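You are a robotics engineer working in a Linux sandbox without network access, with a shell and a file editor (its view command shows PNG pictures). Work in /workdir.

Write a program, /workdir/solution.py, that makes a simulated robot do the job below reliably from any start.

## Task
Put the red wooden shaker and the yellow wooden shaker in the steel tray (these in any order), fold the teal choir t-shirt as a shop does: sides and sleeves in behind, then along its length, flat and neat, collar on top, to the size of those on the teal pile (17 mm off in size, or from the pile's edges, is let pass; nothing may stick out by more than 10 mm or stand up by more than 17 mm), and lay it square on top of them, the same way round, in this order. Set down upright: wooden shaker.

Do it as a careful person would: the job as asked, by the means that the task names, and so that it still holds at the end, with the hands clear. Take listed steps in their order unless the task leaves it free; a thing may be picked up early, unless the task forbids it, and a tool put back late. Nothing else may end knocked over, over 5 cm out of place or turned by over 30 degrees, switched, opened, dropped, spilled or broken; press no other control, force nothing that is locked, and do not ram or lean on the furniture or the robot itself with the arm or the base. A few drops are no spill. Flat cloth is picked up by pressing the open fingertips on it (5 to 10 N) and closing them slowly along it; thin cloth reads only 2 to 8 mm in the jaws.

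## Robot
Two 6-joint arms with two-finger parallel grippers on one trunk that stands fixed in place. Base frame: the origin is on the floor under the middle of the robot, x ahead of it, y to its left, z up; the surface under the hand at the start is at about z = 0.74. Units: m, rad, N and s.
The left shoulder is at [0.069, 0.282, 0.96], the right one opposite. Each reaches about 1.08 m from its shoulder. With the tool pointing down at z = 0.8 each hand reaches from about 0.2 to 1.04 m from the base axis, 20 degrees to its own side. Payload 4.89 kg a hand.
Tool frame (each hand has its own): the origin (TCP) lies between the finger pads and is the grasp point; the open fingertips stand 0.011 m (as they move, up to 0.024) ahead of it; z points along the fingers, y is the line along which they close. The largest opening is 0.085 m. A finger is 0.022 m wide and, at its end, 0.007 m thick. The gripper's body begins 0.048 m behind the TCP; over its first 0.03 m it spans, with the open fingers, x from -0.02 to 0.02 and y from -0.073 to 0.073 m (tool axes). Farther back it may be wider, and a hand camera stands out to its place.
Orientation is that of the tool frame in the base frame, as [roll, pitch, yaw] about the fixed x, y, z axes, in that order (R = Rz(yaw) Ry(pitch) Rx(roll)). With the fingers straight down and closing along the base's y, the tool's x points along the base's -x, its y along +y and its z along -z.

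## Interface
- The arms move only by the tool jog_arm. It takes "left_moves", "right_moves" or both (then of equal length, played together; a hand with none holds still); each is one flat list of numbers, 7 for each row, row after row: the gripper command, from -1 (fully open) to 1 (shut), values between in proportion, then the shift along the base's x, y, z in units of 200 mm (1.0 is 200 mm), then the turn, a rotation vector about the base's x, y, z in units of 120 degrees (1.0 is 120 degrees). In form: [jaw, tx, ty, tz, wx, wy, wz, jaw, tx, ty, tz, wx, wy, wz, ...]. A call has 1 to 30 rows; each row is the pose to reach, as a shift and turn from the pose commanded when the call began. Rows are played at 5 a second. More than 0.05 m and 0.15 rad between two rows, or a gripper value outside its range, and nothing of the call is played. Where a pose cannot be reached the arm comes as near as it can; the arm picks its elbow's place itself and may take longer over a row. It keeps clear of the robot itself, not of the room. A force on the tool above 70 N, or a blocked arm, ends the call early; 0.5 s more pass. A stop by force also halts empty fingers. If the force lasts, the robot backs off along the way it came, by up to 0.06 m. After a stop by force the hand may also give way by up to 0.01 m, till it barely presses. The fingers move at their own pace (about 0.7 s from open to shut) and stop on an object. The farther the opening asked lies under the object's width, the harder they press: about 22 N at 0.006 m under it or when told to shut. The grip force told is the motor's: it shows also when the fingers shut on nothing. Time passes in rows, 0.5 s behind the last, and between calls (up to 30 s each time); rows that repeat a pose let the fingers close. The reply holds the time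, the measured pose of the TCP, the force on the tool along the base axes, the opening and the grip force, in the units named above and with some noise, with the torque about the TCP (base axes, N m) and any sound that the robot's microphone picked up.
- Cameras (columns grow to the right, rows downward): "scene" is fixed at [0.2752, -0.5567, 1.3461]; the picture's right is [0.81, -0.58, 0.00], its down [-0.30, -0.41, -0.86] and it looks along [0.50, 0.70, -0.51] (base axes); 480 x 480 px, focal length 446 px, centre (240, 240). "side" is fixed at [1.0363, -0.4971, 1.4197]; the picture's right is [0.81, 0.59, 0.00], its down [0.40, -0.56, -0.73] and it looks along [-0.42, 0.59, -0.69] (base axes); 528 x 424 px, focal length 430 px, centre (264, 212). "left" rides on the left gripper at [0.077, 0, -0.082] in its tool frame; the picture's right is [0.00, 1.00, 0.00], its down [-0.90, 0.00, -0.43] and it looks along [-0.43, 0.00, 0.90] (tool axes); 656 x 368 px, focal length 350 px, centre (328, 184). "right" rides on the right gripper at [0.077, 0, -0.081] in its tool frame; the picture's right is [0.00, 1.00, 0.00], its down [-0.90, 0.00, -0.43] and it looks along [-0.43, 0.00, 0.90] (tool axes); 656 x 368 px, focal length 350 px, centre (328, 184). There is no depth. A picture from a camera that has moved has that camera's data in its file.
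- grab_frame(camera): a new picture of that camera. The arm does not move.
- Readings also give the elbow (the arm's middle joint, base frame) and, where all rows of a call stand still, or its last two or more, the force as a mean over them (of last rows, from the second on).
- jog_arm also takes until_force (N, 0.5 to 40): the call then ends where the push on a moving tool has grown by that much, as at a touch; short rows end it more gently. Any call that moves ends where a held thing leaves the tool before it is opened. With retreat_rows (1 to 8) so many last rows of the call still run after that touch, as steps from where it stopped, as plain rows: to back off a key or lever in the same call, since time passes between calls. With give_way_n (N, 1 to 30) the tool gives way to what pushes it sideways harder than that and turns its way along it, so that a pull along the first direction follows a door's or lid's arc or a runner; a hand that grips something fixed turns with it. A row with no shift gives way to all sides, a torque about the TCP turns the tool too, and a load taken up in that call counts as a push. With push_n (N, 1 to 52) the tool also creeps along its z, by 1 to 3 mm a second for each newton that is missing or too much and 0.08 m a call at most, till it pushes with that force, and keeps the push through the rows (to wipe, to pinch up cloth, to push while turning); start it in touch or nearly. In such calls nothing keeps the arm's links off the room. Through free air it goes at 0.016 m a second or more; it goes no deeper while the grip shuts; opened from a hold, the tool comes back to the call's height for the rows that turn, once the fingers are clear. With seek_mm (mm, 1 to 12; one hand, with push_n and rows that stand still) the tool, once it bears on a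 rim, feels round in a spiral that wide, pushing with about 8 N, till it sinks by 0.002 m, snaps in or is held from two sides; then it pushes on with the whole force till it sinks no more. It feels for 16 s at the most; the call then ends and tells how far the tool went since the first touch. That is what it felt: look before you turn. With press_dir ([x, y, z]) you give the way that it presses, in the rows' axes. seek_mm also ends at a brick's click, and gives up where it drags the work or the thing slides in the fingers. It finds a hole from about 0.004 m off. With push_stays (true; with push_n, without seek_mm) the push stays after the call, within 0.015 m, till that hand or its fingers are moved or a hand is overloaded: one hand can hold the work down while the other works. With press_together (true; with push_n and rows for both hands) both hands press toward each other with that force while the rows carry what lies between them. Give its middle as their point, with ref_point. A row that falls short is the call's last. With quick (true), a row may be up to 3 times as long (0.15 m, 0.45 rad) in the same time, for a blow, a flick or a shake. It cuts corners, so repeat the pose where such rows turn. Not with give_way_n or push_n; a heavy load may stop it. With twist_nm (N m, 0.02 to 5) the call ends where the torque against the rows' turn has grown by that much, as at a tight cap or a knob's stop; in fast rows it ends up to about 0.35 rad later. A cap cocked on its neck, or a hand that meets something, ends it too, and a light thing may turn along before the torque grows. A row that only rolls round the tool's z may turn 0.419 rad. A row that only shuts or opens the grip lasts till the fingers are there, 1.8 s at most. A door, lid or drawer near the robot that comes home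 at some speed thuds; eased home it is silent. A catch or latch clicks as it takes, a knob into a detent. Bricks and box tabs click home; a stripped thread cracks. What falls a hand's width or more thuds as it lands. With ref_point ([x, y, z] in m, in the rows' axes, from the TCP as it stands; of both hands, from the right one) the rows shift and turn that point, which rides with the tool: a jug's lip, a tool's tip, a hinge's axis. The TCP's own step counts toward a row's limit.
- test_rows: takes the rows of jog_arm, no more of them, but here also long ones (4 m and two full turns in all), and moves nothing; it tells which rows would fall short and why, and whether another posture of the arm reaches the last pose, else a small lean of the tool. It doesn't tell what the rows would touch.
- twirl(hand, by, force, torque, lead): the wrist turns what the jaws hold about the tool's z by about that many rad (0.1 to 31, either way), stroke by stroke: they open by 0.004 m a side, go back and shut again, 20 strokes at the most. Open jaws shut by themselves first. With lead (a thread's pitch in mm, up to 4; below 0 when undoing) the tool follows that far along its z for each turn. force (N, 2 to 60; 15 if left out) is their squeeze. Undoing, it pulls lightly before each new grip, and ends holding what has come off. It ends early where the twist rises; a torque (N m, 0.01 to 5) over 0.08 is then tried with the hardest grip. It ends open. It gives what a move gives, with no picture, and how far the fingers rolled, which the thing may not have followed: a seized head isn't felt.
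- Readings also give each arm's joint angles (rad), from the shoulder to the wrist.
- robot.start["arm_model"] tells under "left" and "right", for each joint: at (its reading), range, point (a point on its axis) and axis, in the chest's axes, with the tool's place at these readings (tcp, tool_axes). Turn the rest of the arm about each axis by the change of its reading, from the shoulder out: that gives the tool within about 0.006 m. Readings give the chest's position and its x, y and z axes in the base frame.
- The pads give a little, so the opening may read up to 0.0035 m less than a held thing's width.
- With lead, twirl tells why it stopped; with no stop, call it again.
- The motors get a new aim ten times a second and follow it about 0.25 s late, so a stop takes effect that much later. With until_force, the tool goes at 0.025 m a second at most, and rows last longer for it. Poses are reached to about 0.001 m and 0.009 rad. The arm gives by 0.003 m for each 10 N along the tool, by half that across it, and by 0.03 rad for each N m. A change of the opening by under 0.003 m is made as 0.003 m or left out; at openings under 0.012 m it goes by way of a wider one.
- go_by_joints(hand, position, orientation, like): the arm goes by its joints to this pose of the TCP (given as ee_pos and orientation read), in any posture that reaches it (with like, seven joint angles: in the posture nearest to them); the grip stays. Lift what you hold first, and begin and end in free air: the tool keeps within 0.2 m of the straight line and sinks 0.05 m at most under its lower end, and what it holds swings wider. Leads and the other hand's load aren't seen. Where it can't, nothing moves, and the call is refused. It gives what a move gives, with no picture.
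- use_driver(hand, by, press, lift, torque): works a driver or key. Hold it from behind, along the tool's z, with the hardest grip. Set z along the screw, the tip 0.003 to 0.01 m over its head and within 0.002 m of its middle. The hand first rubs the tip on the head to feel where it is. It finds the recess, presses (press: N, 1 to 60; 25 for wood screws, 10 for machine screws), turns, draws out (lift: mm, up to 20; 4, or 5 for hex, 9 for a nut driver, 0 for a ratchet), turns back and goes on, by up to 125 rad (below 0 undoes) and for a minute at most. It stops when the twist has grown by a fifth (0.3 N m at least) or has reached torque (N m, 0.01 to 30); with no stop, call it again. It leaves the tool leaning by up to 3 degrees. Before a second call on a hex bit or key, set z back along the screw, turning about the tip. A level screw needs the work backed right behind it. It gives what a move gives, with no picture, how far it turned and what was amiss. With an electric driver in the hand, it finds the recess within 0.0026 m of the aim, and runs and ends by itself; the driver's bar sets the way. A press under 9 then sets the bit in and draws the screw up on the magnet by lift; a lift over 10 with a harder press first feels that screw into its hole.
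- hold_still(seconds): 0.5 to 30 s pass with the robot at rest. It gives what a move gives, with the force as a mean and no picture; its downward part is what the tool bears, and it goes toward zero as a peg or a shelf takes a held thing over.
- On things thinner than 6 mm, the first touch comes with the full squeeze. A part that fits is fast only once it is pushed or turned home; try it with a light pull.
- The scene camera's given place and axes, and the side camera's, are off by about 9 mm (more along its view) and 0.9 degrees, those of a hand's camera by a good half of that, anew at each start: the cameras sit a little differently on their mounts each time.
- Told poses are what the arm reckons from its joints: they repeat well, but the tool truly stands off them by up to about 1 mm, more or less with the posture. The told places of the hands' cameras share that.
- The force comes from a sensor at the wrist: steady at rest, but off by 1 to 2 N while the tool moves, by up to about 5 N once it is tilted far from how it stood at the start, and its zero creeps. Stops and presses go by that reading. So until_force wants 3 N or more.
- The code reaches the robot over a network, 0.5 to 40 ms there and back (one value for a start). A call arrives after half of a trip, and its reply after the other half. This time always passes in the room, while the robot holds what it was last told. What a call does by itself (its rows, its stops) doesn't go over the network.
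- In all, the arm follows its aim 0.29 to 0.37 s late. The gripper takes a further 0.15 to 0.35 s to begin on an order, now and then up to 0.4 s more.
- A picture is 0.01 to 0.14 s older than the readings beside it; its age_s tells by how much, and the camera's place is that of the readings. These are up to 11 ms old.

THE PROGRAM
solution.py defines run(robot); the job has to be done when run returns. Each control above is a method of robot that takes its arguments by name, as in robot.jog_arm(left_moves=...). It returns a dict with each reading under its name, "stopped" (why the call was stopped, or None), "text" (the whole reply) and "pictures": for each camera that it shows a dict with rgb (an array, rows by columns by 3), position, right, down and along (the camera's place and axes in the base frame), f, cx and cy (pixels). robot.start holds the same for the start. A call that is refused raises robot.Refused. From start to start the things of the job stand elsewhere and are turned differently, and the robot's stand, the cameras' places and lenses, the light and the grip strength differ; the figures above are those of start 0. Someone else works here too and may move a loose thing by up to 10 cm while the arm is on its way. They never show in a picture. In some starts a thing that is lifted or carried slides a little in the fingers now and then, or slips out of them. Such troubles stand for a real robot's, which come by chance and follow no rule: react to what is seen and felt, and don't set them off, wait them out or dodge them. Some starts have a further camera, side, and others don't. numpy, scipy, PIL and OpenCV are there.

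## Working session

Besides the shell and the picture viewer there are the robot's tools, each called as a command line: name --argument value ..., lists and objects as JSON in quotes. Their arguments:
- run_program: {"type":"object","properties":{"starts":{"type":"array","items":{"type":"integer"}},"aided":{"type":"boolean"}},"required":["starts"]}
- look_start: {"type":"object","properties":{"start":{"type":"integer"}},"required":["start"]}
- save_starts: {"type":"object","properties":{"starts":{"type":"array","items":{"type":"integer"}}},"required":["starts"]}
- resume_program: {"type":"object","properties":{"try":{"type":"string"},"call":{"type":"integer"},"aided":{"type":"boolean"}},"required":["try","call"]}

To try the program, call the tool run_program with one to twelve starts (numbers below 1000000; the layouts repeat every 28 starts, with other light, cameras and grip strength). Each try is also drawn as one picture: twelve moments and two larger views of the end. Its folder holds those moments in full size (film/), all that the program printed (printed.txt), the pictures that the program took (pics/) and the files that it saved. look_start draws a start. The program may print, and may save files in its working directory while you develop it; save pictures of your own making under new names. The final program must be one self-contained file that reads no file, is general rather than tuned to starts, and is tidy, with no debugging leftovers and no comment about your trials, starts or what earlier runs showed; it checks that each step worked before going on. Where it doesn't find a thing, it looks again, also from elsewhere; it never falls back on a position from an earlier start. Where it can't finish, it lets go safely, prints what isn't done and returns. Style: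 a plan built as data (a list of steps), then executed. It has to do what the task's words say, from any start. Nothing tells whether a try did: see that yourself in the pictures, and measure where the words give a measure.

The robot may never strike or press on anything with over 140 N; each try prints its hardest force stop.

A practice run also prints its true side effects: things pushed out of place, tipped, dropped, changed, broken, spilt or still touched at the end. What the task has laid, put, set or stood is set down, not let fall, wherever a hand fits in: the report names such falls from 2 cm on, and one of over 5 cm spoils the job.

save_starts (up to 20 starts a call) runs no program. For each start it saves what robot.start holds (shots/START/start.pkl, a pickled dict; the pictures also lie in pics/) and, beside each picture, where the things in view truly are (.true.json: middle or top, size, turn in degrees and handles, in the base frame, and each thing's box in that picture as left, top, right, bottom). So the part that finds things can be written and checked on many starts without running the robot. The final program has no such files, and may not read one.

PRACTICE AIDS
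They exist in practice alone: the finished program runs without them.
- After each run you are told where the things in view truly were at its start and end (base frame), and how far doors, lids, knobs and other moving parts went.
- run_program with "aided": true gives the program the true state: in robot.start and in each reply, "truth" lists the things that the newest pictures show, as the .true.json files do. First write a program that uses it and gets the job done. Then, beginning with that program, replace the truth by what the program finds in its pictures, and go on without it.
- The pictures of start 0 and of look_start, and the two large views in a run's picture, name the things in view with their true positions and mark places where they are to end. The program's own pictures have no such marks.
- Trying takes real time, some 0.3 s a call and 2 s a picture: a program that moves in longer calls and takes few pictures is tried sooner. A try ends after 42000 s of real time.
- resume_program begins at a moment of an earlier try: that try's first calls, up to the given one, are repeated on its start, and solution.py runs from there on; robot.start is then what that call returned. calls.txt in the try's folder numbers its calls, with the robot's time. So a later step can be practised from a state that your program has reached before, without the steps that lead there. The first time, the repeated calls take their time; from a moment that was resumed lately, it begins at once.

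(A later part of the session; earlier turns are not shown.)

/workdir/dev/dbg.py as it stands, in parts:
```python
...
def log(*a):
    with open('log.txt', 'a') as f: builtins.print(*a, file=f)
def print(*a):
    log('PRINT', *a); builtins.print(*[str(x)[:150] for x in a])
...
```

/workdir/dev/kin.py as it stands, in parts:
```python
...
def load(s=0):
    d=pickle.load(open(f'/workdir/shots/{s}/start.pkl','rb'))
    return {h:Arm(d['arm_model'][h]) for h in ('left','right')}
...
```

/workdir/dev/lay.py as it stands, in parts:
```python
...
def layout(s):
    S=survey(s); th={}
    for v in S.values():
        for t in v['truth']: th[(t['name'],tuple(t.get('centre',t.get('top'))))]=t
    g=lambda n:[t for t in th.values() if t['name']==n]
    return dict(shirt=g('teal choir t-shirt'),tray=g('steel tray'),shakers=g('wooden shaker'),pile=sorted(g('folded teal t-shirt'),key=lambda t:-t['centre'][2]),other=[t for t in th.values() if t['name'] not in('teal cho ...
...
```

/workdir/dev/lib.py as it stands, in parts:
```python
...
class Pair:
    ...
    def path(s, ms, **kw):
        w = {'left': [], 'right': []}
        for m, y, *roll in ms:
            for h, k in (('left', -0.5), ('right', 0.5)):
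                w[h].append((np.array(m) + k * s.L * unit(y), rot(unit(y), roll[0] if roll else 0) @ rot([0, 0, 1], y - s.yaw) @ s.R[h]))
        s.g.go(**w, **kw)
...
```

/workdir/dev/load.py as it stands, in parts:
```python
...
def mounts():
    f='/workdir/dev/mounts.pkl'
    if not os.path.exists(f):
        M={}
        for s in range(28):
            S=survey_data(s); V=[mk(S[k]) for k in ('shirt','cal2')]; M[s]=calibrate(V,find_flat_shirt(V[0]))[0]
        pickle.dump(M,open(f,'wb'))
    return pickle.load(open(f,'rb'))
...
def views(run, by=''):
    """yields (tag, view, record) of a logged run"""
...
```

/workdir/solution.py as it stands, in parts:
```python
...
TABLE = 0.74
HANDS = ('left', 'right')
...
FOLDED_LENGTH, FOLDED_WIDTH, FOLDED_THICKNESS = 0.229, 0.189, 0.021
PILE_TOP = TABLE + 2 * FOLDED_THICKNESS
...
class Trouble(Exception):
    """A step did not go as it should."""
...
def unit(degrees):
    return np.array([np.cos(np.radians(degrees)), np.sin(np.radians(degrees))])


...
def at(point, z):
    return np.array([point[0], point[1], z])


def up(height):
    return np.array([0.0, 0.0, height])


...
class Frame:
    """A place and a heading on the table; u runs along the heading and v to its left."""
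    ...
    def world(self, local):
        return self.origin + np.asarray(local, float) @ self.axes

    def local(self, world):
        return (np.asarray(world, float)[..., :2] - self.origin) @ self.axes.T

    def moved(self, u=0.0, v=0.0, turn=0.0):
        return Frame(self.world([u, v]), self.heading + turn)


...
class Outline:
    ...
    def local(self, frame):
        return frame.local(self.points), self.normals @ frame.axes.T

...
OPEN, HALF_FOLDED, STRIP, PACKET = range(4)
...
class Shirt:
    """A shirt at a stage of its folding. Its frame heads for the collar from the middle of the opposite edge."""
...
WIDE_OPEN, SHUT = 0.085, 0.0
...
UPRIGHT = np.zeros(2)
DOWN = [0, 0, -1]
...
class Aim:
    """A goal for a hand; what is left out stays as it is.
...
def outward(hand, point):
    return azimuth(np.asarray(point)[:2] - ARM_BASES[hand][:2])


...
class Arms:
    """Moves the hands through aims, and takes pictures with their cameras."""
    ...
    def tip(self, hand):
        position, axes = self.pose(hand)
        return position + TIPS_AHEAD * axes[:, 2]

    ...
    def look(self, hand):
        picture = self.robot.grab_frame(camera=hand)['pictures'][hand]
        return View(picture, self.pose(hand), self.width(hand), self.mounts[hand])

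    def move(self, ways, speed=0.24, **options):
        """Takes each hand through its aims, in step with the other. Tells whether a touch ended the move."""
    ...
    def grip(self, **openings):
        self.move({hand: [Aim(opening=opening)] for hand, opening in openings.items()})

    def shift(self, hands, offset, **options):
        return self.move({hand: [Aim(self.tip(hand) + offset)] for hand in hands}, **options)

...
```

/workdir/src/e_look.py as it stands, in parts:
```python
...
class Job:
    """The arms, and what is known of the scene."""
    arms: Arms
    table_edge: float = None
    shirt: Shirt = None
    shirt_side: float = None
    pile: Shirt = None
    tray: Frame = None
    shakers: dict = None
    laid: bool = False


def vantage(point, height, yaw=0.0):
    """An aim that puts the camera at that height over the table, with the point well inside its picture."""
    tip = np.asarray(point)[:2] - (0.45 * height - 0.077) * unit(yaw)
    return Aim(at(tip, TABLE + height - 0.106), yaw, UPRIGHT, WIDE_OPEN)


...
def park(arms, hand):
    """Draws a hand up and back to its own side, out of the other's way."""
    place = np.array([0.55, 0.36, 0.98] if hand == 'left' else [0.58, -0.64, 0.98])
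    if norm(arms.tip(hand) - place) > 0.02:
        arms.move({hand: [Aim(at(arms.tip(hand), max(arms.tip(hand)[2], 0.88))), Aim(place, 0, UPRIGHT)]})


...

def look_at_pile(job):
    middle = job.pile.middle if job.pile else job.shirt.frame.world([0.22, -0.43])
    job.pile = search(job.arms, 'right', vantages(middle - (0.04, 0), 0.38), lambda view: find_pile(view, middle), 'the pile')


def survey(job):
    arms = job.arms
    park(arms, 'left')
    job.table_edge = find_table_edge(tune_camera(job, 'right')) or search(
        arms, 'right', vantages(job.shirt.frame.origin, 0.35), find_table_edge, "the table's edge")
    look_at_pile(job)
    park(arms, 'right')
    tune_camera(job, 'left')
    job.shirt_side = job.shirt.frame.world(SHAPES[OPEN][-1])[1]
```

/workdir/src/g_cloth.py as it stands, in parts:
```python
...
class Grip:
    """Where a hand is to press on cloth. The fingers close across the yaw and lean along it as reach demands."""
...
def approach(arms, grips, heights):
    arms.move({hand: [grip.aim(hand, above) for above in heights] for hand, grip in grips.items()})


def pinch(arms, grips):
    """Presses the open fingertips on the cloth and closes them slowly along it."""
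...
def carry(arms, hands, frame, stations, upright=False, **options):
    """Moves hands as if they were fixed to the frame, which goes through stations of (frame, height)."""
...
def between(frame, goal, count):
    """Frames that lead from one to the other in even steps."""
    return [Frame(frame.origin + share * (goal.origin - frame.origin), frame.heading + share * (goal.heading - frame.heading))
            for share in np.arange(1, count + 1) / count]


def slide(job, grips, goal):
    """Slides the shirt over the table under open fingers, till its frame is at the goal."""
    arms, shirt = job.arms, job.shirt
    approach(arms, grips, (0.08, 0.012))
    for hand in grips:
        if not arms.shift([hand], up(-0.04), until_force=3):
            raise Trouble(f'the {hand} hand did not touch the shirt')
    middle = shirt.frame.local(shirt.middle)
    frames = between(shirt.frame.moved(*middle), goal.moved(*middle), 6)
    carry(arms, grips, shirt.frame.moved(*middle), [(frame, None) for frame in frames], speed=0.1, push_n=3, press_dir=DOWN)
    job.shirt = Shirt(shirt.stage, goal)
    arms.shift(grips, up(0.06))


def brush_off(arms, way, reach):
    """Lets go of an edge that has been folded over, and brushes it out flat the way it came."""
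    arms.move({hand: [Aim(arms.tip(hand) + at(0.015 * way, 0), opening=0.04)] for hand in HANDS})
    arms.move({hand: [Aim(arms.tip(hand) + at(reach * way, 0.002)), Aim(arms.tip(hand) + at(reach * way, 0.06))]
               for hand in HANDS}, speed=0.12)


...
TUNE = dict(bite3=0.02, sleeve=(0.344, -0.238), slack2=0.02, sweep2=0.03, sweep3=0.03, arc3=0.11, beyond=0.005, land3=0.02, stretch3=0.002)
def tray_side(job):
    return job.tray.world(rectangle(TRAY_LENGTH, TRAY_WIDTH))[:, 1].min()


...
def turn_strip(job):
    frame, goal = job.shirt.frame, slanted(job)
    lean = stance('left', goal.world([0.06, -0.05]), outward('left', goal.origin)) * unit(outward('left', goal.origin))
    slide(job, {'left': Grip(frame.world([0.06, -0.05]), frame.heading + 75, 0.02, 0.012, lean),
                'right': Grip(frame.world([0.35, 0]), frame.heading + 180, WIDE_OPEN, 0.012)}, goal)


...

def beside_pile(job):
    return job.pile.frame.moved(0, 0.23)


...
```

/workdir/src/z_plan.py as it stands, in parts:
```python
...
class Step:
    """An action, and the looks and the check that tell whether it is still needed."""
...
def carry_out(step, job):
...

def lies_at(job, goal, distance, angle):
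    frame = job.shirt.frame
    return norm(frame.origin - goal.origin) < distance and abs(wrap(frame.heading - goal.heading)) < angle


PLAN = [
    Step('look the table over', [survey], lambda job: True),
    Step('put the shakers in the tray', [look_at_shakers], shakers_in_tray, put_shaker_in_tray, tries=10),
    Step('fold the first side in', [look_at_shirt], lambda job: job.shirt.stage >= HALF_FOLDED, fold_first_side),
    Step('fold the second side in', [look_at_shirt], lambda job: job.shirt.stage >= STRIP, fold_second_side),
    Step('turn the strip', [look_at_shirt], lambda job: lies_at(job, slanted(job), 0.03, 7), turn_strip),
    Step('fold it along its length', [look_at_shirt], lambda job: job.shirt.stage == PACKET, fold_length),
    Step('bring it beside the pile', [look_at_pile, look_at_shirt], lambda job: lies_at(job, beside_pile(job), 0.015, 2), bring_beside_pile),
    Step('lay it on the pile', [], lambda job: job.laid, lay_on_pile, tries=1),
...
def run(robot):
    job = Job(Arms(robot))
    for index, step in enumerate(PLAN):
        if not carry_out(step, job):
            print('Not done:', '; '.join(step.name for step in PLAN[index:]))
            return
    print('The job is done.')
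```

```bash
cd /workdir && python3 dev/t15.py 025 beside 4 && cp dev/m.png dev/m1.png; grep -v LOOK runs/025_start2/log.txt | cut -c1-260 | tail -75
```

```text
[58] _run_code/fold_first_side t=98.9 real=689 r: [ 1.032 -0.255  0.746] y=-1 l=17 w=0.0032 F=[-0.6, 0.9, 1.6] 
[59] fold_first_side/carry t=104.1 real=882 l: [0.467 0.064 1.086] y=-90 l=0 w=0.0035 F=[-0.3, -0.5, -0.6] r: [ 0.466 -0.317  1.089] y=-90 l=0 w=0.0032 F=[0.8, 0.3, 0.1] 
[60] fold_first_side/carry t=109.6 real=1059 l: [0.937 0.064 0.749] y=-90 l=8 w=0.0035 F=[-1.1, -1.4, 1.3] r: [ 0.936 -0.318  0.749] y=-90 l=0 w=0.0032 F=[-0.7, 0.6, 2.5] 
[61] _run_code/fold_first_side t=111.1 real=1107 l: [0.937 0.064 0.749] y=-90 l=8 w=0.0297 F=[0.1, -0.6, -0.1] r: [ 0.936 -0.318  0.748] y=-90 l=0 w=0.0305 F=[0.3, 0.1, 0.6] 
[62] _run_code/fold_first_side t=112.2 real=1136 l: [0.937 0.064 0.808] y=-90 l=9 w=0.0297 F=[-0.6, -0.5, 0.4] r: [ 0.935 -0.318  0.808] y=-90 l=0 w=0.0305 F=[0.5, 0.4, -0.2] 
[63] look_at_shirt/park t=115.8 real=1143 l: [0.55  0.36  0.979] y=-0 l=0 w=0.0297 F=[0.4, 0.0, 0.7] 
[64] look_at_shirt/search t=119.1 real=1150 r: [ 0.65  -0.142  1.095] y=0 l=0 w=0.0853 F=[0.4, 0.2, 0.5] 
     T teal choir t [[0.699, 0.08, 0.742], [0.879, 0.077, 0.757], [0.798, -0.266, 0.746], [0.617, -0.268, 0.741]] [0.867, -0.348, 0.742] 0.759
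      find_shirt (1, array([0.8632, 0.0841]), np.float64(-89.2), 'cover', 0.93, '')
[66] look_at_shirt/search t=120.2 real=1153 r: [ 0.653 -0.143  1.093] y=1 l=0 w=0.0853 F=[0.1, 0.1, 0.3] 
      find_shirt (1, array([0.8621, 0.0845]), np.float64(-89.2), 'cover', 0.94, '')
[68] pinch/approach t=124.0 real=1173 l: [0.715 0.062 0.741] y=-89 l=0 w=0.0356 F=[-0.2, 0.4, 3.2] r: [ 0.636 -0.268  0.742] y=-89 l=0 w=0.0281 F=[-1.6, -0.2, 6.6] 
[69] fold_second_side/pinch t=128.1 real=1314 l: [0.715 0.061 0.742] y=-89 l=0 w=0.0032 F=[1.2, -0.4, 6.5] r: [ 0.637 -0.267  0.742] y=-89 l=0 w=0.0016 F=[-0.2, -0.2, 5.5] 
[70] _run_code/fold_second_side t=131.2 real=1419 l: [0.788 0.064 0.752] y=-89 l=0 w=0.0032 F=[0.1, -0.1, 1.0] r: [ 0.857 -0.265  0.753] y=-89 l=0 w=0.0016 F=[0.4, 0.5, 1.2] 
     T teal choir t [[0.787, 0.082, 0.753], [0.868, 0.08, 0.757], [0.788, -0.262, 0.745], [0.851, -0.259, 0.75]] [0.857, -0.345, 0.742] 0.789
[73] brush_off/brush_off t=132.8 real=1482 l: [0.803 0.064 0.752] y=-89 l=0 w=0.04 F=[-0.6, 0.0, 0.2] r: [ 0.872 -0.265  0.753] y=-89 l=0 w=0.0397 F=[0.7, 0.0, 0.1] 
[74] brush_off/brush_off t=134.5 real=1525 l: [0.833 0.064 0.811] y=-89 l=0 w=0.04 F=[0.3, -0.8, 0.1] r: [ 0.902 -0.265  0.813] y=-89 l=0 w=0.0397 F=[0.4, -0.1, 0.1] 
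[75] look_at_shirt/park t=138.0 real=1535 l: [0.55 0.36 0.98] y=0 l=0 w=0.04 F=[0.8, 0.1, 0.3] 
[76] look_at_shirt/search t=141.1 real=1541 r: [ 0.807 -0.141  1.034] y=1 l=0 w=0.0853 F=[0.3, -0.6, -0.6] 
     T teal choir t [[0.814, 0.077, 0.751], [0.868, 0.08, 0.757], [0.787, -0.262, 0.745], [0.869, -0.251, 0.768]] [0.857, -0.345, 0.742] 0.773
      find_shirt (2, array([0.8469, 0.0845]), np.float64(-89.2), 'cover', 0.92, array([0.441, 0.189]))
[78] look_at_shirt/search t=142.3 real=1544 r: [ 0.793 -0.14   1.034] y=1 l=0 w=0.0853 F=[0.7, 0.0, 0.0] 
      find_shirt (2, array([0.8472, 0.0848]), np.float64(-89.2), 'cover', 0.92, array([0.441, 0.189]))
[80] slide/approach t=146.6 real=1554 l: [0.798 0.024 0.765] y=-14 l=5 w=0.0192 F=[0.1, -0.5, 0.3] r: [ 0.852 -0.266  0.765] y=91 l=1 w=0.0853 F=[0.3, -0.4, 0.7] 
[81] turn_strip/slide t=148.4 real=1593 l: [0.798 0.023 0.745] y=-14 l=5 w=0.0192 F=[-0.5, -0.2, 2.8] stopped in row 1 (left hand): the force on the tool changed by as much as was asked; the c
[82] turn_strip/slide t=150.8 real=1670 r: [ 0.852 -0.265  0.732] y=91 l=1 w=0.0853 F=[-0.1, -0.5, 2.7] stopped in row 1 (right hand): the force on the tool changed by as much as was asked; the 
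[83] slide/carry t=154.1 real=1787 l: [0.894 0.004 0.745] y=-60 l=5 w=0.0192 F=[-1.4, 0.6, 4.6] r: [ 0.725 -0.235  0.732] y=45 l=1 w=0.0856 F=[1.8, -0.7, 2.7] 
[84] turn_strip/slide t=155.1 real=1812 l: [0.895 0.004 0.804] y=-60 l=5 w=0.0192 F=[0.2, -0.4, 0.1] r: [ 0.724 -0.236  0.791] y=45 l=1 w=0.0853 F=[0.3, 0.4, -0.3] 
[85] look_at_shirt/park t=158.6 real=1819 l: [0.549 0.36  0.981] y=0 l=0 w=0.0192 F=[0.2, -0.6, 0.6] 
[86] look_at_shirt/search t=161.7 real=1826 r: [ 0.773 -0.106  1.034] y=-45 l=0 w=0.0853 F=[0.4, -0.5, -0.3] 
     T teal choir t [[0.943, 0.03, 0.75], [0.983, -0.004, 0.757], [0.683, -0.188, 0.745], [0.749, -0.238, 0.767]] [0.673, -0.295, 0.742] 0.772
      find_shirt (2, array([0.9714, 0.0139]), np.float64(-134.6), 'cover', 0.95, array([0.441, 0.188]))
[88] look_at_shirt/search t=162.8 real=1829 r: [ 0.773 -0.105  1.034] y=-44 l=0 w=0.0853 F=[-0.1, -0.3, -0.6] 
      find_shirt (2, array([0.9716, 0.0139]), np.float64(-134.6), 'cover', 0.95, array([0.441, 0.188]))
[90] pinch/approach t=166.9 real=1849 l: [ 0.634 -0.217  0.746] y=-44 l=22 w=0.0432 F=[0.0, -0.6, 2.7] r: [ 0.742 -0.331  0.743] y=-44 l=0 w=0.0421 F=[0.0, 0.0, 2.4] 
[91] fold_length/pinch t=175.4 real=2191 l: [ 0.635 -0.218  0.747] y=-44 l=22 w=0.0043 F=[0.0, 0.2, 6.8] r: [ 0.741 -0.331  0.745] y=-45 l=0 w=0.0041 F=[-0.4, 0.6, 6.7] 
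[92] _run_code/fold_length t=176.4 real=2242 l: [ 0.633 -0.216  0.759] y=-44 l=22 w=0.0041 F=[-0.1, -1.3, 0.1] r: [ 0.742 -0.332  0.755] y=-45 l=0 w=0.0041 F=[-0.6, 0.7, 0.1] 
[93] fold_length/carry t=181.8 real=2497 l: [ 0.748 -0.1    0.869] y=-44 l=22 w=0.0041 F=[-0.2, -1.2, 1.1] r: [ 0.857 -0.214  0.868] y=-45 l=0 w=0.0041 F=[-0.1, 0.2, -0.2] 
     T teal choir t [[0.843, -0.084, 0.75], [0.884, -0.121, 0.758], [0.759, -0.129, 0.814], [0.773, -0.06, 0.787]] [0.795, -0.169, 0.872] 0.888
     hem [0.0131 0.    ]
[96] fold_length/carry t=184.9 real=2631 l: [ 0.813 -0.034  0.759] y=-44 l=22 w=0.0041 F=[-0.1, -1.7, 2.3] r: [ 0.921 -0.149  0.76 ] y=-45 l=0 w=0.0041 F=[-0.1, -0.4, 1.4] 
     T teal choir t [[0.843, -0.084, 0.749], [0.88, -0.117, 0.747], [0.797, -0.089, 0.764], [0.79, -0.045, 0.747]] [0.862, -0.101, 0.767] 0.781
[99] brush_off/brush_off t=186.6 real=2694 l: [ 0.823 -0.023  0.759] y=-44 l=22 w=0.04 F=[-0.6, -0.9, 1.2] r: [ 0.932 -0.138  0.76 ] y=-45 l=1 w=0.04 F=[0.2, -0.1, 0.1] 
[100] brush_off/brush_off t=188.3 real=2736 l: [ 0.844 -0.002  0.818] y=-44 l=22 w=0.04 F=[0.1, -1.1, 0.6] r: [ 0.953 -0.117  0.82 ] y=-45 l=8 w=0.04 F=[0.4, 0.4, -0.4] 
[101] look_at_shirt/park t=191.3 real=2743 l: [0.55 0.36 0.98] y=-0 l=0 w=0.04 F=[0.0, -0.3, -0.1] 
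[102] look_at_shirt/search t=193.4 real=2747 r: [ 0.728 -0.146  0.965] y=0 l=0 w=0.0848 F=[0.6, 0.4, -0.4] 
     T teal choir t [[0.844, -0.085, 0.75], [0.878, -0.116, 0.747], [0.797, -0.09, 0.766], [0.789, -0.046, 0.751]] [0.895, -0.073, 0.751] 0.782
      find_shirt (3, array([ 0.7401, -0.2232]), np.float64(45.0), 'cover', 1.0, array([0.233, 0.192]))
[104] look_at_pile/search t=196.3 real=2755 r: [ 0.724 -0.587  1.014] y=0 l=0 w=0.0848 F=[0.4, 0.3, -0.6] 
      find_pile (3, array([ 0.7539, -0.5584]), np.float64(-15.0), 'cover', 0.96, array([0.227, 0.18 ]))
[106] look_at_shirt/search t=200.0 real=2764 r: [ 0.73  -0.147  0.965] y=-0 l=0 w=0.0848 F=[0.4, 0.3, 0.3] 
      find_shirt (3, array([ 0.7401, -0.2234]), np.float64(44.9), 'cover', 1.0, array([0.233, 0.192]))
[108] slide/approach t=203.2 real=2778 r: [ 0.811 -0.152  0.772] y=45 l=0 w=0.0848 F=[0.4, 0.4, 0.5] 
[109] bring_beside_pile/slide t=205.6 real=2849 r: [ 0.811 -0.151  0.739] y=45 l=0 w=0.0853 F=[0.8, 0.3, 2.1] stopped in row 1 (right hand): the force on the tool changed by as much as was asked; the 
[110] slide/carry t=208.7 real=2966 r: [ 0.911 -0.361  0.739] y=-15 l=1 w=0.0853 F=[-0.5, 0.9, 3.4] 
[111] bring_beside_pile/slide t=209.8 real=2995 r: [ 0.91  -0.362  0.798] y=-15 l=0 w=0.0848 F=[0.6, 0.4, -0.3] 
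[112] look_at_pile/search t=212.2 real=3000 r: [ 0.725 -0.586  1.014] y=-0 l=0 w=0.0848 F=[0.4, 0.4, 0.6] 
     T teal choir t [[0.988, -0.35, 0.75], [0.979, -0.397, 0.747], [0.956, -0.315, 0.762], [0.988, -0.282, 0.751]] [1.026, -0.389, 0.743] 0.776
      find_pile (3, array([ 0.7538, -0.5584]), np.float64(-15.0), 'cover', 0.96, array([0.227, 0.18 ]))
[114] look_at_shirt/search t=215.0 real=3007 r: [ 0.831 -0.366  0.963] y=-0 l=0 w=0.0848 F=[0.5, 0.3, 0.3] 
      find_shirt (3, array([ 0.8127, -0.3333]), np.float64(-13.6), 'cover', 0.98, array([0.233, 0.189]))
[116] pinch/approach t=218.1 real=3042 r: [ 0.898 -0.429  0.744] y=-14 l=10 w=0.0505 F=[0.4, -0.1, 0.7] 
[117] lay_on_pile/pinch t=226.8 real=3362 r: [ 0.898 -0.429  0.746] y=-14 l=10 w=0.0076 F=[-0.4, 1.2, 6.8] 
[118] _run_code/lay_on_pile t=228.3 real=3412 r: [ 0.9   -0.419  0.836] y=-15 l=34 w=0.0073 F=[0.0, 0.2, -1.4] 
[119] _run_code/lay_on_pile t=233.9 real=3611 r: [ 0.841 -0.666  0.797] y=-15 l=35 w=0.0073 F=[-0.9, 0.6, -0.7] 
     T teal choir t [[0.918, -0.581, 0.791], [0.914, -0.646, 0.796], [0.889, -0.564, 0.804], [0.914, -0.512, 0.793]] [0.962, -0.629, 0.79] 0.828
     T folded teal  [0.862, -0.6, 0.771] -104.0 0
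     T folded teal  [0.863, -0.586, 0.75] -108.0 0
[121] _run_code/lay_on_pile t=235.5 real=3656 r: [ 0.841 -0.666  0.797] y=-15 l=35 w=0.03 F=[-0.5, 0.7, -0.9] 
[122] _run_code/lay_on_pile t=236.6 real=3681 r: [ 0.838 -0.677  0.846] y=-15 l=35 w=0.03 F=[-0.1, 0.8, -1.4] 
[123] _run_code/look_at_top t=238.2 real=3693 r: [ 0.734 -0.587  0.995] y=-0 l=0 w=0.0853 F=[0.7, 0.3, 0.1] 
     T teal choir t [[0.918, -0.581, 0.791], [0.913, -0.648, 0.795], [0.889, -0.564, 0.804], [0.914, -0.512, 0.793]] [0.962, -0.63, 0.789] 0.822
[125] _run_code/look_at_top t=241.0 real=3700 r: [ 0.816 -0.704  0.995] y=70 l=0 w=0.0853 F=[-0.3, 0.5, 0.3] 
[127] _run_code/look_at_top t=245.5 real=3710 r: [ 0.816 -0.469  0.994] y=-70 l=0 w=0.0853 F=[-0.2, -0.7, 0.2] 
PRINT The job is done.
```

View /workdir/start0/pics/000_scene.png

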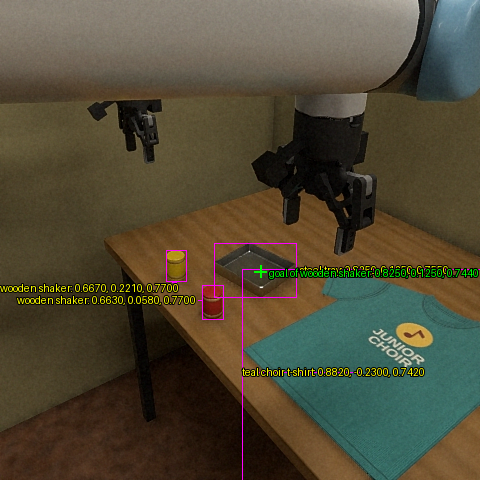

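View /workdir/dev/m1.png

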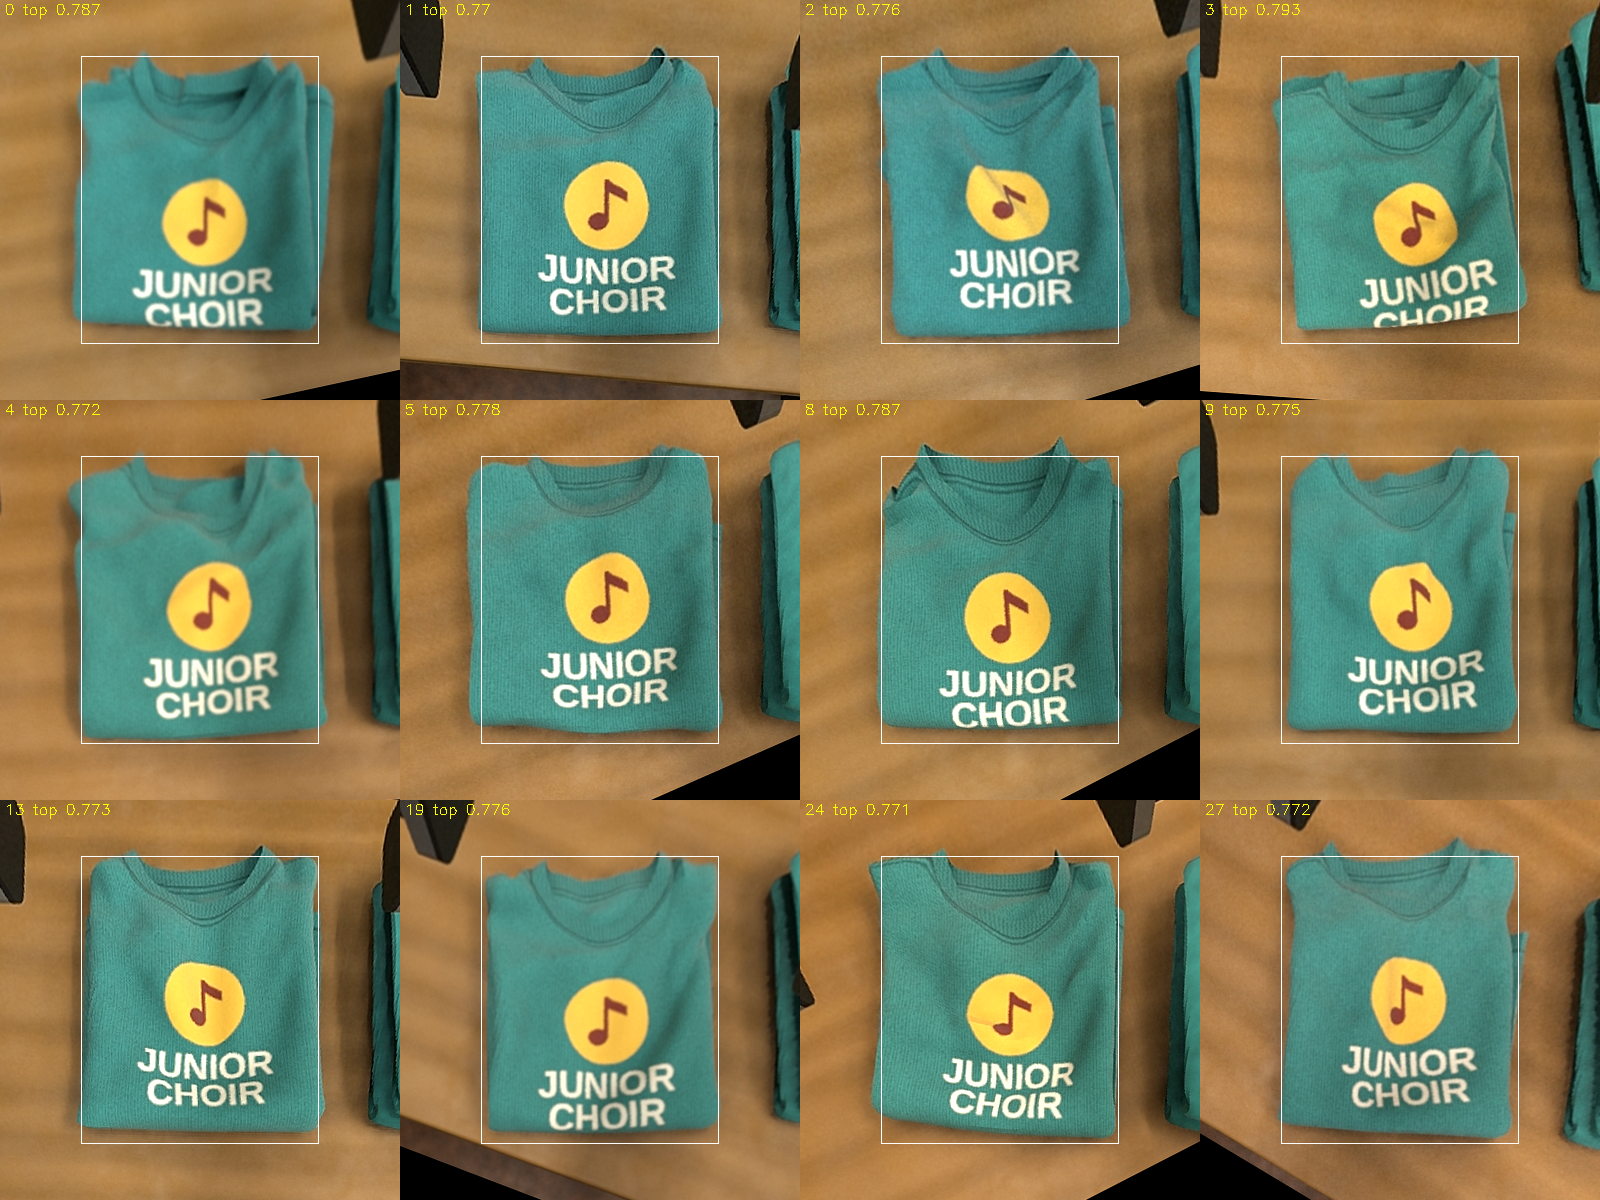

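```bash
cd /workdir && cat dev/lay.py; python3 - <<'E'
exec(open('/workdir/dev/load.py').read())
for s in range(28):
    L=layout(s)
    if s==0: print({k:(v if not isinstance(v,(list,dict)) else str(v)[:300]) for k,v in L.items()} if isinstance(L,dict) else L)
E
grep -n "" runs/025_start24/calls.txt | sed -n 95,112p | cut -c1-120; grep -n "brush_off\|park\|find_shirt\|find_table\|find_tray" runs/025_start24/log.txt | cut -c1-170 | tail -22
```

```text
import pickle,glob,numpy as np
def survey(s): return pickle.load(open(glob.glob(f'/workdir/runs/01[567]_start{s}/survey.pkl')[0],'rb'))
def layout(s):
    S=survey(s); th={}
    for v in S.values():
        for t in v['truth']: th[(t['name'],tuple(t.get('centre',t.get('top'))))]=t
    g=lambda n:[t for t in th.values() if t['name']==n]
    return dict(shirt=g('teal choir t-shirt'),tray=g('steel tray'),shakers=g('wooden shaker'),pile=sorted(g('folded teal t-shirt'),key=lambda t:-t['centre'][2]),other=[t for t in th.values() if t['name'] not in('teal choir t-shirt','steel tray','wooden shaker','folded teal t-shirt','choir tray')])
if __name__=='__main__':
    for s in range(28):
        l=layout(s); sh=l['shirt'][0]; c=np.array(sh['own_corners']); o=(c[0]+c[1])/2
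        print(s,'hem',o[:2].round(3),'tray',[(t['centre'][:2],t['yaw']) for t in l['tray']],'pile',[(t['centre'][:2],t['yaw']+90) for t in l['pile'][:1]],len(l['pile']),len(l['shakers']),len(l['shirt']),[(t['name'][:8],t['centre'][:2]) for t in l['other']])
{'shirt': "[{'name': 'teal choir t-shirt', 'centre': [0.882, -0.23, 0.742], 'corners': [[0.651, -0.397, 0.742], [0.997, -0.482, 0.743], [0.996, 0.022, 0.743], [0.65, -0.064, 0.742]], 'top_z': 0.748, 'own_corners': [[0.65, -0.064, 0.742], [0.651, -0.397, 0.742], [0.997, -0.482, 0.743], [0.996, 0.022, 0.743]], '", 'tray': "[{'name': 'steel tray', 'centre': [0.825, 0.125, 0.755], 'size': [0.15, 0.13, 0.03], 'yaw': -78.0, 'tilt': 0, 'foot_top_z': [0.74, 0.77]}]", 'shakers': "[{'name': 'wooden shaker', 'centre': [0.663, 0.058, 0.77], 'size': [0.042, 0.042, 0.06], 'yaw': -112.0, 'tilt': 0, 'foot_top_z': [0.74, 0.8]}, {'name': 'wooden shaker', 'centre': [0.667, 0.221, 0.77], 'size': [0.042, 0.042, 0.06], 'yaw': -91.0, 'tilt': 0, 'foot_top_z': [0.74, 0.8]}]", 'pile': "[{'name': 'folded teal t-shirt', 'centre': [0.898, -0.654, 0.771], 'size': [0.189, 0.229, 0.021], 'yaw': -106.0, 'tilt': 0, 'foot_top_z': [0.761, 0.782]}, {'name': 'folded teal t-shirt', 'centre': [0.897, -0.651, 0.75], 'size': [0.189, 0.229, 0.021], 'yaw': -109.0, 'tilt': 0, 'foot_top_z': [0.738, 0", 'other': '[]'}
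95:95 178.5 s grab_frame
96:96 180.6 s jog_arm
97:97 180.6 s grab_frame
98:98 180.7 s grab_frame
99:99 183.1 s jog_arm
100:100 184.6 s jog_arm
101:101 187.9 s jog_arm
102:102 189.7 s jog_arm
103:103 189.8 s grab_frame
104:104 192.3 s jog_arm
105:105 192.3 s grab_frame
106:106 195.7 s jog_arm
107:107 195.8 s grab_frame
108:108 199.0 s jog_arm
109:109 201.3 s jog_arm
110:110 204.4 s jog_arm
111:111 205.5 s jog_arm
112:112 207.8 s jog_arm
71:[52] fold_first_side/park t=74.4 real=170 r: [ 0.58  -0.641  0.98 ] y=-0 l=0 w=0.0851 F=[0.1, 0.7, -0.3] 
82:[63] look_at_shirt/park t=111.3 real=1152 l: [0.55 0.36 0.98] y=-0 l=0 w=0.0304 F=[0.2, -0.8, 1.1] 
86:      find_shirt (1, array([0.9175, 0.0769]), np.float64(-91.3), 'cover', 0.79, '')
89:      find_shirt (1, array([0.9179, 0.0766]), np.float64(-91.4), 'cover', 0.8, '')
93:[71] LOOK left fold_second_side/brush_off
95:[72] LOOK right fold_second_side/brush_off
96:[73] brush_off/brush_off t=128.7 real=1535 l: [0.842 0.058 0.751] y=-91 l=0 w=0.0401 F=[-1.2, -0.9, 0.7] r: [ 0.915 -0.272  0.752] y=-91 l=0 w=0.0395 F=[-0.1, 0.1, -0.
97:[74] brush_off/brush_off t=130.4 real=1576 l: [0.872 0.057 0.811] y=-91 l=0 w=0.0405 F=[-0.1, -1.4, 0.0] r: [ 0.944 -0.273  0.812] y=-91 l=0 w=0.0395 F=[0.0, 0.7, -0.3
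98:[75] look_at_shirt/park t=134.0 real=1583 l: [0.55 0.36 0.98] y=0 l=0 w=0.0405 F=[-0.3, -0.7, 0.2] 
102:      find_shirt (2, array([0.8928, 0.0781]), np.float64(-89.2), 'cover', 0.93, array([0.439, 0.19 ]))
105:      find_shirt (2, array([0.8928, 0.078 ]), np.float64(-89.1), 'cover', 0.95, array([0.439, 0.19 ]))
111:[85] look_at_shirt/park t=154.4 real=1867 l: [0.551 0.361 0.981] y=-0 l=0 w=0.0199 F=[-0.6, -1.2, 1.0] 
115:      find_shirt (2, array([1.0153, 0.0076]), np.float64(-134.1), 'cover', 0.95, array([0.44 , 0.189]))
118:      find_shirt (2, array([1.0148, 0.0072]), np.float64(-134.1), 'cover', 0.95, array([0.44 , 0.189]))
128:[97] LOOK left fold_length/brush_off
130:[98] LOOK right fold_length/brush_off
132:[99] brush_off/brush_off t=183.1 real=2830 l: [ 0.831 -0.063  0.76 ] y=-44 l=22 w=0.0401 F=[-0.3, -1.2, 0.3] r: [ 0.946 -0.181  0.761] y=-44 l=1 w=0.0401 F=[0.2, -0.7
133:[100] brush_off/brush_off t=184.6 real=2873 l: [ 0.831 -0.063  0.82 ] y=-44 l=22 w=0.0401 F=[0.1, -1.1, 1.0] r: [ 0.946 -0.181  0.82 ] y=-44 l=3 w=0.0401 F=[0.1, 0.3,
134:[101] look_at_shirt/park t=187.9 real=2895 l: [0.551 0.359 0.98 ] y=-0 l=0 w=0.0401 F=[-0.4, 0.2, 0.8] 
138:      find_shirt (3, array([ 0.7724, -0.2558]), np.float64(45.8), 'cover', 0.98, array([0.225, 0.191]))
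144:      find_shirt (3, array([ 0.7716, -0.2555]), np.float64(45.7), 'cover', 1.0, array([0.224, 0.191]))
155:      find_shirt (3, array([ 0.8597, -0.3266]), np.float64(-30.3), 'cover', 1.0, array([0.224, 0.195]))
```

```bash
cd /workdir && python3 dev/lay.py | cut -c1-210; python3 -c "
import sys; sys.path.insert(0,'dev')
from lay import *
for s in (0,1,2,3): print(layout(s)['pile'])" | cut -c1-420
```

```text
0 hem [ 0.651 -0.23 ] tray [([0.825, 0.125], -78.0)] pile [([0.898, -0.654], -16.0)] 2 2 1 []
1 hem [ 0.636 -0.2  ] tray [([0.882, 0.179], -119.0)] pile [([0.758, -0.599], 5.0)] 2 2 1 []
2 hem [ 0.635 -0.146] tray [([0.887, 0.21], -104.0)] pile [([0.865, -0.589], -16.0)] 2 2 1 []
3 hem [ 0.66 -0.27] tray [([0.864, 0.08], -91.0)] pile [([0.824, -0.722], 11.0)] 2 2 1 []
4 hem [ 0.662 -0.2  ] tray [([0.861, 0.188], -104.0)] pile [([0.897, -0.649], -4.0)] 2 2 1 []
5 hem [ 0.635 -0.214] tray [([0.869, 0.104], -84.0)] pile [([0.861, -0.668], -23.0)] 2 2 1 []
6 hem [ 0.631 -0.17 ] tray [([0.865, 0.194], -76.0)] pile [([0.916, -0.616], 15.0)] 2 2 1 []
7 hem [ 0.626 -0.215] tray [([0.861, 0.131], -83.0)] pile [([0.879, -0.663], -19.0)] 2 2 1 []
8 hem [ 0.647 -0.2  ] tray [([0.856, 0.115], -111.0)] pile [([0.842, -0.643], -28.0)] 2 2 1 []
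9 hem [ 0.671 -0.268] tray [([0.863, 0.051], -92.0)] pile [([0.828, -0.678], -3.0)] 2 2 1 []
10 hem [ 0.631 -0.264] tray [([0.877, 0.063], -97.0)] pile [([0.864, -0.723], 25.0)] 2 2 1 []
11 hem [ 0.644 -0.21 ] tray [([0.877, 0.127], -103.0)] pile [([0.82, -0.673], 6.0)] 2 2 1 []
12 hem [ 0.642 -0.178] tray [([0.886, 0.217], -65.0)] pile [([0.928, -0.614], -14.0)] 2 2 1 []
13 hem [ 0.604 -0.246] tray [([0.832, 0.058], -87.0)] pile [([0.823, -0.68], 1.0)] 2 2 1 []
14 hem [ 0.652 -0.216] tray [([0.916, 0.179], -64.0)] pile [([0.919, -0.612], -12.0)] 2 2 1 []
15 hem [ 0.635 -0.23 ] tray [([0.822, 0.191], -90.0)] pile [([0.782, -0.627], 21.0)] 2 2 1 []
16 hem [ 0.632 -0.206] tray [([0.857, 0.188], -103.0)] pile [([0.79, -0.615], -19.0)] 2 2 1 []
17 hem [ 0.61  -0.222] tray [([0.93, 0.159], -69.0)] pile [([0.836, -0.628], 3.0)] 2 2 1 []
18 hem [ 0.604 -0.212] tray [([0.875, 0.169], -75.0)] pile [([0.853, -0.642], -5.0)] 2 2 1 []
19 hem [ 0.635 -0.13 ] tray [([0.872, 0.274], -96.0)] pile [([0.827, -0.534], 22.0)] 2 2 1 []
20 hem [ 0.659 -0.155] tray [([0.904, 0.152], -84.0)] pile [([0.806, -0.606], 6.0)] 2 2 1 []
21 hem [ 0.616 -0.23 ] tray [([0.915, 0.16], -105.0)] pile [([0.884, -0.659], -14.0)] 2 2 1 []
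22 hem [ 0.625 -0.15 ] tray [([0.86, 0.249], -121.0)] pile [([0.79, -0.616], -19.0)] 2 2 1 []
23 hem [ 0.601 -0.222] tray [([0.91, 0.18], -96.0)] pile [([0.895, -0.625], 2.0)] 2 2 1 []
24 hem [ 0.66  -0.184] tray [([0.861, 0.19], -90.0)] pile [([0.849, -0.59], -29.0)] 2 2 1 []
25 hem [ 0.666 -0.216] tray [([0.942, 0.171], -125.0)] pile [([0.787, -0.625], -12.0)] 2 2 1 []
26 hem [ 0.607 -0.222] tray [([0.942, 0.155], -120.0)] pile [([0.842, -0.672], 18.0)] 2 2 1 []
27 hem [ 0.61  -0.327] tray [([0.885, 0.08], -124.0)] pile [([0.868, -0.742], 27.0)] 2 2 1 []
[{'name': 'folded teal t-shirt', 'centre': [0.898, -0.654, 0.771], 'size': [0.189, 0.229, 0.021], 'yaw': -106.0, 'tilt': 0, 'foot_top_z': [0.761, 0.782]}, {'name': 'folded teal t-shirt', 'centre': [0.897, -0.651, 0.75], 'size': [0.189, 0.229, 0.021], 'yaw': -109.0, 'tilt': 0, 'foot_top_z': [0.738, 0.762]}]
[{'name': 'folded teal t-shirt', 'centre': [0.758, -0.599, 0.771], 'size': [0.189, 0.229, 0.021], 'yaw': -85.0, 'tilt': 0, 'foot_top_z': [0.761, 0.782]}, {'name': 'folded teal t-shirt', 'centre': [0.759, -0.593, 0.75], 'size': [0.189, 0.229, 0.021], 'yaw': -87.0, 'tilt': 0, 'foot_top_z': [0.738, 0.762]}]
[{'name': 'folded teal t-shirt', 'centre': [0.865, -0.589, 0.771], 'size': [0.189, 0.229, 0.021], 'yaw': -106.0, 'tilt': 0, 'foot_top_z': [0.761, 0.782]}, {'name': 'folded teal t-shirt', 'centre': [0.863, -0.585, 0.75], 'size': [0.189, 0.229, 0.021], 'yaw': -109.0, 'tilt': 0, 'foot_top_z': [0.738, 0.762]}]
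[{'name': 'folded teal t-shirt', 'centre': [0.824, -0.722, 0.771], 'size': [0.189, 0.229, 0.021], 'yaw': -79.0, 'tilt': 0, 'foot_top_z': [0.761, 0.782]}, {'name': 'folded teal t-shirt', 'centre': [0.823, -0.713, 0.75], 'size': [0.189, 0.229, 0.021], 'yaw': -82.0, 'tilt': 0, 'foot_top_z': [0.738, 0.762]}]
```

```bash
cd /workdir && cp -r src src_bak2 && python3 - <<'E'
import re
g=open('src/g_cloth.py').read()
a=g.index('def slide(job'); b=g.index('def brush_off')
g=g[:a]+'''def slide(arms, grips, way, force=3):
    """Slides what lies under the open fingers over the table, as if it were fixed to a frame that goes that way."""
    approach(arms, grips, (0.08, 0.012))
    for hand in grips:
        if not arms.shift([hand], up(-0.04), until_force=3):
            raise Trouble(f'the {hand} hand did not touch the shirt')
    frames = [frame for start, end in zip(way, way[1:]) for frame in between(start, end, 6)]
    carry(arms, grips, way[0], [(frame, None) for frame in frames], speed=0.1, push_n=force, press_dir=DOWN)
    arms.shift(grips, up(0.06))


'''+g[b:]
g=g.replace('''    slide(job, {'left': Grip(frame.world([0.06, -0.05]), frame.heading + 75, 0.02, 0.012, lean),
                'right': Grip(frame.world([0.35, 0]), frame.heading + 180, WIDE_OPEN, 0.012)}, goal)
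''','''    grips = {'left': Grip(frame.world([0.06, -0.05]), frame.heading + 75, 0.02, 0.012, lean),
             'right': Grip(frame.world([0.35, 0]), frame.heading + 180, WIDE_OPEN, 0.012)}
    slide(job.arms, grips, [frame.moved(0.22), goal.moved(0.22)])
    job.shirt = Shirt(STRIP, goal)
''')
g=g[:g.index('def beside_pile')]+'''PILE_GAP = 0.055


def runway(job):
    """Where the packet has to lie for both hands to draw it onto the pile, once that stands in front of it."""
    return Frame(np.array([job.table_edge - 0.02 + FOLDED_LENGTH + PILE_GAP, min(tray_side(job) - 0.135, -0.1)]), 0)


def dock(job):
    return job.shirt.frame.moved(-FOLDED_LENGTH - PILE_GAP)


def line_up_packet(job):
    start, goal = job.shirt.frame.moved(0.095), runway(job).moved(0.095)
    yaw = outward('right', goal.origin) + start.heading - goal.heading
    slide(job.arms, {'right': Grip(start.origin, yaw, WIDE_OPEN, 0.02, UPRIGHT)}, [start, goal])
    job.shirt = Shirt(PACKET, runway(job))


def slide_pile(job, way, height):
    way = [frame.moved(0.11) for frame in [job.pile.frame] + way]
    slide(job.arms, {'right': Grip(way[0].origin, way[0].heading, WIDE_OPEN, height, UPRIGHT)}, way, force=TUNE['press'])
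    job.pile = Shirt(PACKET, way[-1].moved(-0.11))


def fetch_pile(job):
    goal = dock(job)
    beside = goal.local(job.pile.frame.origin)[1] < -0.25
    slide_pile(job, [goal.moved(0, -0.24)] * int(beside) + [goal], PILE_TOP - TABLE)


def lay_on_pile(job):
    """Takes the packet by both corners of its fold and draws it up onto the pile."""
    arms, packet, pile = job.arms, job.shirt.frame, job.pile.frame
    ahead, bite = unit(packet.heading), TUNE['bite4']
    lanes = dict(zip(HANDS, (TUNE['lane4'], -TUNE['lane4'])))
    yaws = {hand: packet.heading - 90 * np.sign(v) for hand, v in lanes.items()}
    pinch(arms, {hand: Grip(packet.world([bite, v]), yaws[hand], TUNE['open4'], 0.003, TUNE['lean4'] * ahead + 8 * unit(yaws[hand]))
                 for hand, v in lanes.items()})
    start, height = pile.local(packet.world([bite, 0]))[0], TUNE['arc4']
    arc = [(start, 0.03, TUNE['lean4']), (start - 0.02, 0.75 * height, 15), (start - 0.07, height, 15), (0.13, height, 20),
           (0.07, 0.025 + 0.7 * height, 30), (TUNE['land4'], PILE_TOP - TABLE + 0.016, TUNE['tilt4'])]
    frames = [packet.moved(-FOLDED_LENGTH - PILE_GAP)] * 2 + [pile] * 4
    arms.move({hand: [Aim(at(frame.world([u, v + np.sign(v) * 0.002]), TABLE + z), lean=lean * ahead + 8 * unit(yaws[hand]))
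                      for frame, (u, z, lean) in zip(frames, arc)] for hand, v in lanes.items()}, speed=0.12)
    check_hold(arms, HANDS)
    job.shirt = Shirt(PACKET, pile)
    job.laid = True
    arms.grip(left=0.03, right=0.03)
    arms.move({hand: [Aim(arms.tip(hand) + at(-0.04 * ahead, 0.008)), Aim(arms.tip(hand) + at(-0.05 * ahead, 0.07))]
               for hand in HANDS}, speed=0.12)


def return_pile(job):
    slide_pile(job, [job.pile_home], PILE_TOP + FOLDED_THICKNESS - TABLE)


def look_at_top(job):
    arms, pile = job.arms, job.pile
    park(arms, 'left')
    for yaw in (0, 70, -70):
        arms.move({'right': [vantage(pile.middle - 0.04 * unit(yaw), 0.36, yaw)]})
        arms.look('right')
'''
g=re.sub(r"TUNE = dict\(.*\)","TUNE = dict(bite3=0.02, sleeve=(0.337, -0.238), slack2=0.02, sweep2=0.03, sweep3=0.03, arc3=0.135, beyond=0.005, land3=0.02, stretch3=0.008,\n            press=6, bite4=0.018, lane4=0.07, open4=0.05, lean4=12, arc4=0.13, land4=0.015, tilt4=40)",g)
open('src/g_cloth.py','w').write(g)
z=open('src/z_plan.py').read()
z=z.replace('''def lies_at(job, goal, distance, angle):
    frame = job.shirt.frame
''','''def lies_at(shirt, goal, distance, angle):
    frame = shirt.frame
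''').replace("lies_at(job, slanted","lies_at(job.shirt, slanted")
a=z.index("    Step('bring it beside"); b=z.index("]\n\n\ndef run")
z=z[:a]+'''    Step('line it up', [look_at_shirt], lambda job: lies_at(job.shirt, runway(job), 0.02, 4), line_up_packet),
    Step('fetch the pile', [look_at_pile], lambda job: lies_at(job.pile, dock(job), 0.012, 3), fetch_pile),
    Step('lay the shirt on the pile', [], lambda job: job.laid, lay_on_pile, tries=1),
    Step('look', [look_at_top], lambda job: True),
    Step('put the pile back', [], lambda job: lies_at(job.pile, job.pile_home, 0.015, 5), return_pile),
    Step('look', [look_at_top], lambda job: True),
'''+z[b:]
open('src/z_plan.py','w').write(z)
e=open('src/e_look.py').read()
e=e.replace("    pile: Shirt = None\n","    pile: Shirt = None\n    pile_home: Frame = None\n").replace("    look_at_pile(job)\n    park(arms, 'right')","    look_at_pile(job)\n    job.pile_home = job.pile.frame\n    park(arms, 'right')")
open('src/e_look.py','w').write(e)
E
cat > dev/res.py <<'E'

# resume harness: rebuilds the job from an earlier try's log; RESUME = (run folder, call, first step's name)
def run(robot):
    import json, re
    folder, call, first = RESUME
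    job = Job(Arms(robot))
    for l in open(f'/workdir/runs/{folder}/views.txt'):
        r = json.loads(l); job.arms.mounts[r['hand']] = np.array(r['mount'])
    num = lambda s: [float(x) for x in re.findall(r'-?\d+\.?\d*', s.replace('float64', ''))]
    for l in open(f'/workdir/runs/{folder}/log.txt'):
        if l.startswith('[') and int(l[1:l.index(']')]) > call + 2: break
        if 'None' in l: continue
        if 'find_table_edge' in l: job.table_edge = num(l)[0]
        if 'find_tray' in l: n = num(l); job.tray = Frame(np.array(n[:2]), n[2])
        if 'find_shirt' in l: n = num(l); job.shirt = Shirt(int(n[0]), Frame(np.array(n[1:3]), n[3]))
        if 'find_pile' in l: n = num(l); job.pile = Shirt(PACKET, Frame(np.array(n[1:3]), n[3])); job.pile_home = job.pile_home or job.pile.frame
    log(TUNE); log(job.table_edge, job.tray, job.shirt, job.pile)
    for step in PLAN[[s.name for s in PLAN].index(first):]:
        if not carry_out(step, job):
            print('Not done:', step.name); return
E
cat > dev/k4.py <<'E'

_ch = check_hold
def check_hold(arms, hands):
    if 'lay_on_pile' in [f.name for f in traceback.extract_stack()]: arms.look('left'); arms.look('right')
    _ch(arms, hands)
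E
cat src/*.py dev/dbg.py dev/k4.py dev/res.py > solution.py; echo "RESUME=('025_start24',101,'line it up')" >> solution.py; python3 -c "import solution"; rm -f log.txt
```

```text
(no output)
```

resume_program --try "025_start24" --call 101 --aided true

```text
start 24: the program ran to its end; ended at 258 s after 56 calls; force stops 0; side effects: choir pile was pushed out of place; choir pile was pushed out of place; picture: runs/026_start24/film.png
truly, at the start (base frame, m): wooden shaker middle [0.708, 0.084, 0.77], turned -61.0 degrees; choir tray top [0.861, 0.19, 0.744], turned -90.0 degrees; wooden shaker middle [0.699, 0.211, 0.77], turned 176.0 degrees; teal choir t-shirt middle [0.891, -0.183, 0.742], its own corners (two of the hem, then the upper outer ends) [[0.658, -0.018, 0.742], [0.661, -0.351, 0.742], [1.007, -0.435, 0.743], [1.004, 0.07, 0.743]], the middle of its top edge [1.094, -0.182, 0.742], 100% lying open; steel tray middle [0.861, 0.19, 0.755], turned -90.0 degrees
truly, at the end (base frame, m): wooden shaker middle [0.834, 0.165, 0.774], turned -33.0 degrees; choir tray top [0.861, 0.19, 0.744], turned -90.0 degrees; wooden shaker middle [0.886, 0.216, 0.774], turned -166.0 degrees; teal choir t-shirt middle [1.0, -0.076, 0.752], its own corners (two of the hem, then the upper outer ends) [[1.082, -0.079, 0.75], [1.068, -0.124, 0.747], [1.056, -0.038, 0.759], [1.04, -0.065, 0.75]], the middle of its top edge [1.107, -0.107, 0.742], 27% lying open; folded teal t-shirt middle [0.734, -0.108, 0.771], turned -94.0 degrees; steel tray middle [0.861, 0.19, 0.755], turned -90.0 degrees; folded teal t-shirt middle [0.798, -0.186, 0.751], turned -107.0 degrees
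fetch the pile: the pile was not found
fetch the pile: the pile was not found
fetch the pile: the pile was not found
Not done: fetch the pile
```

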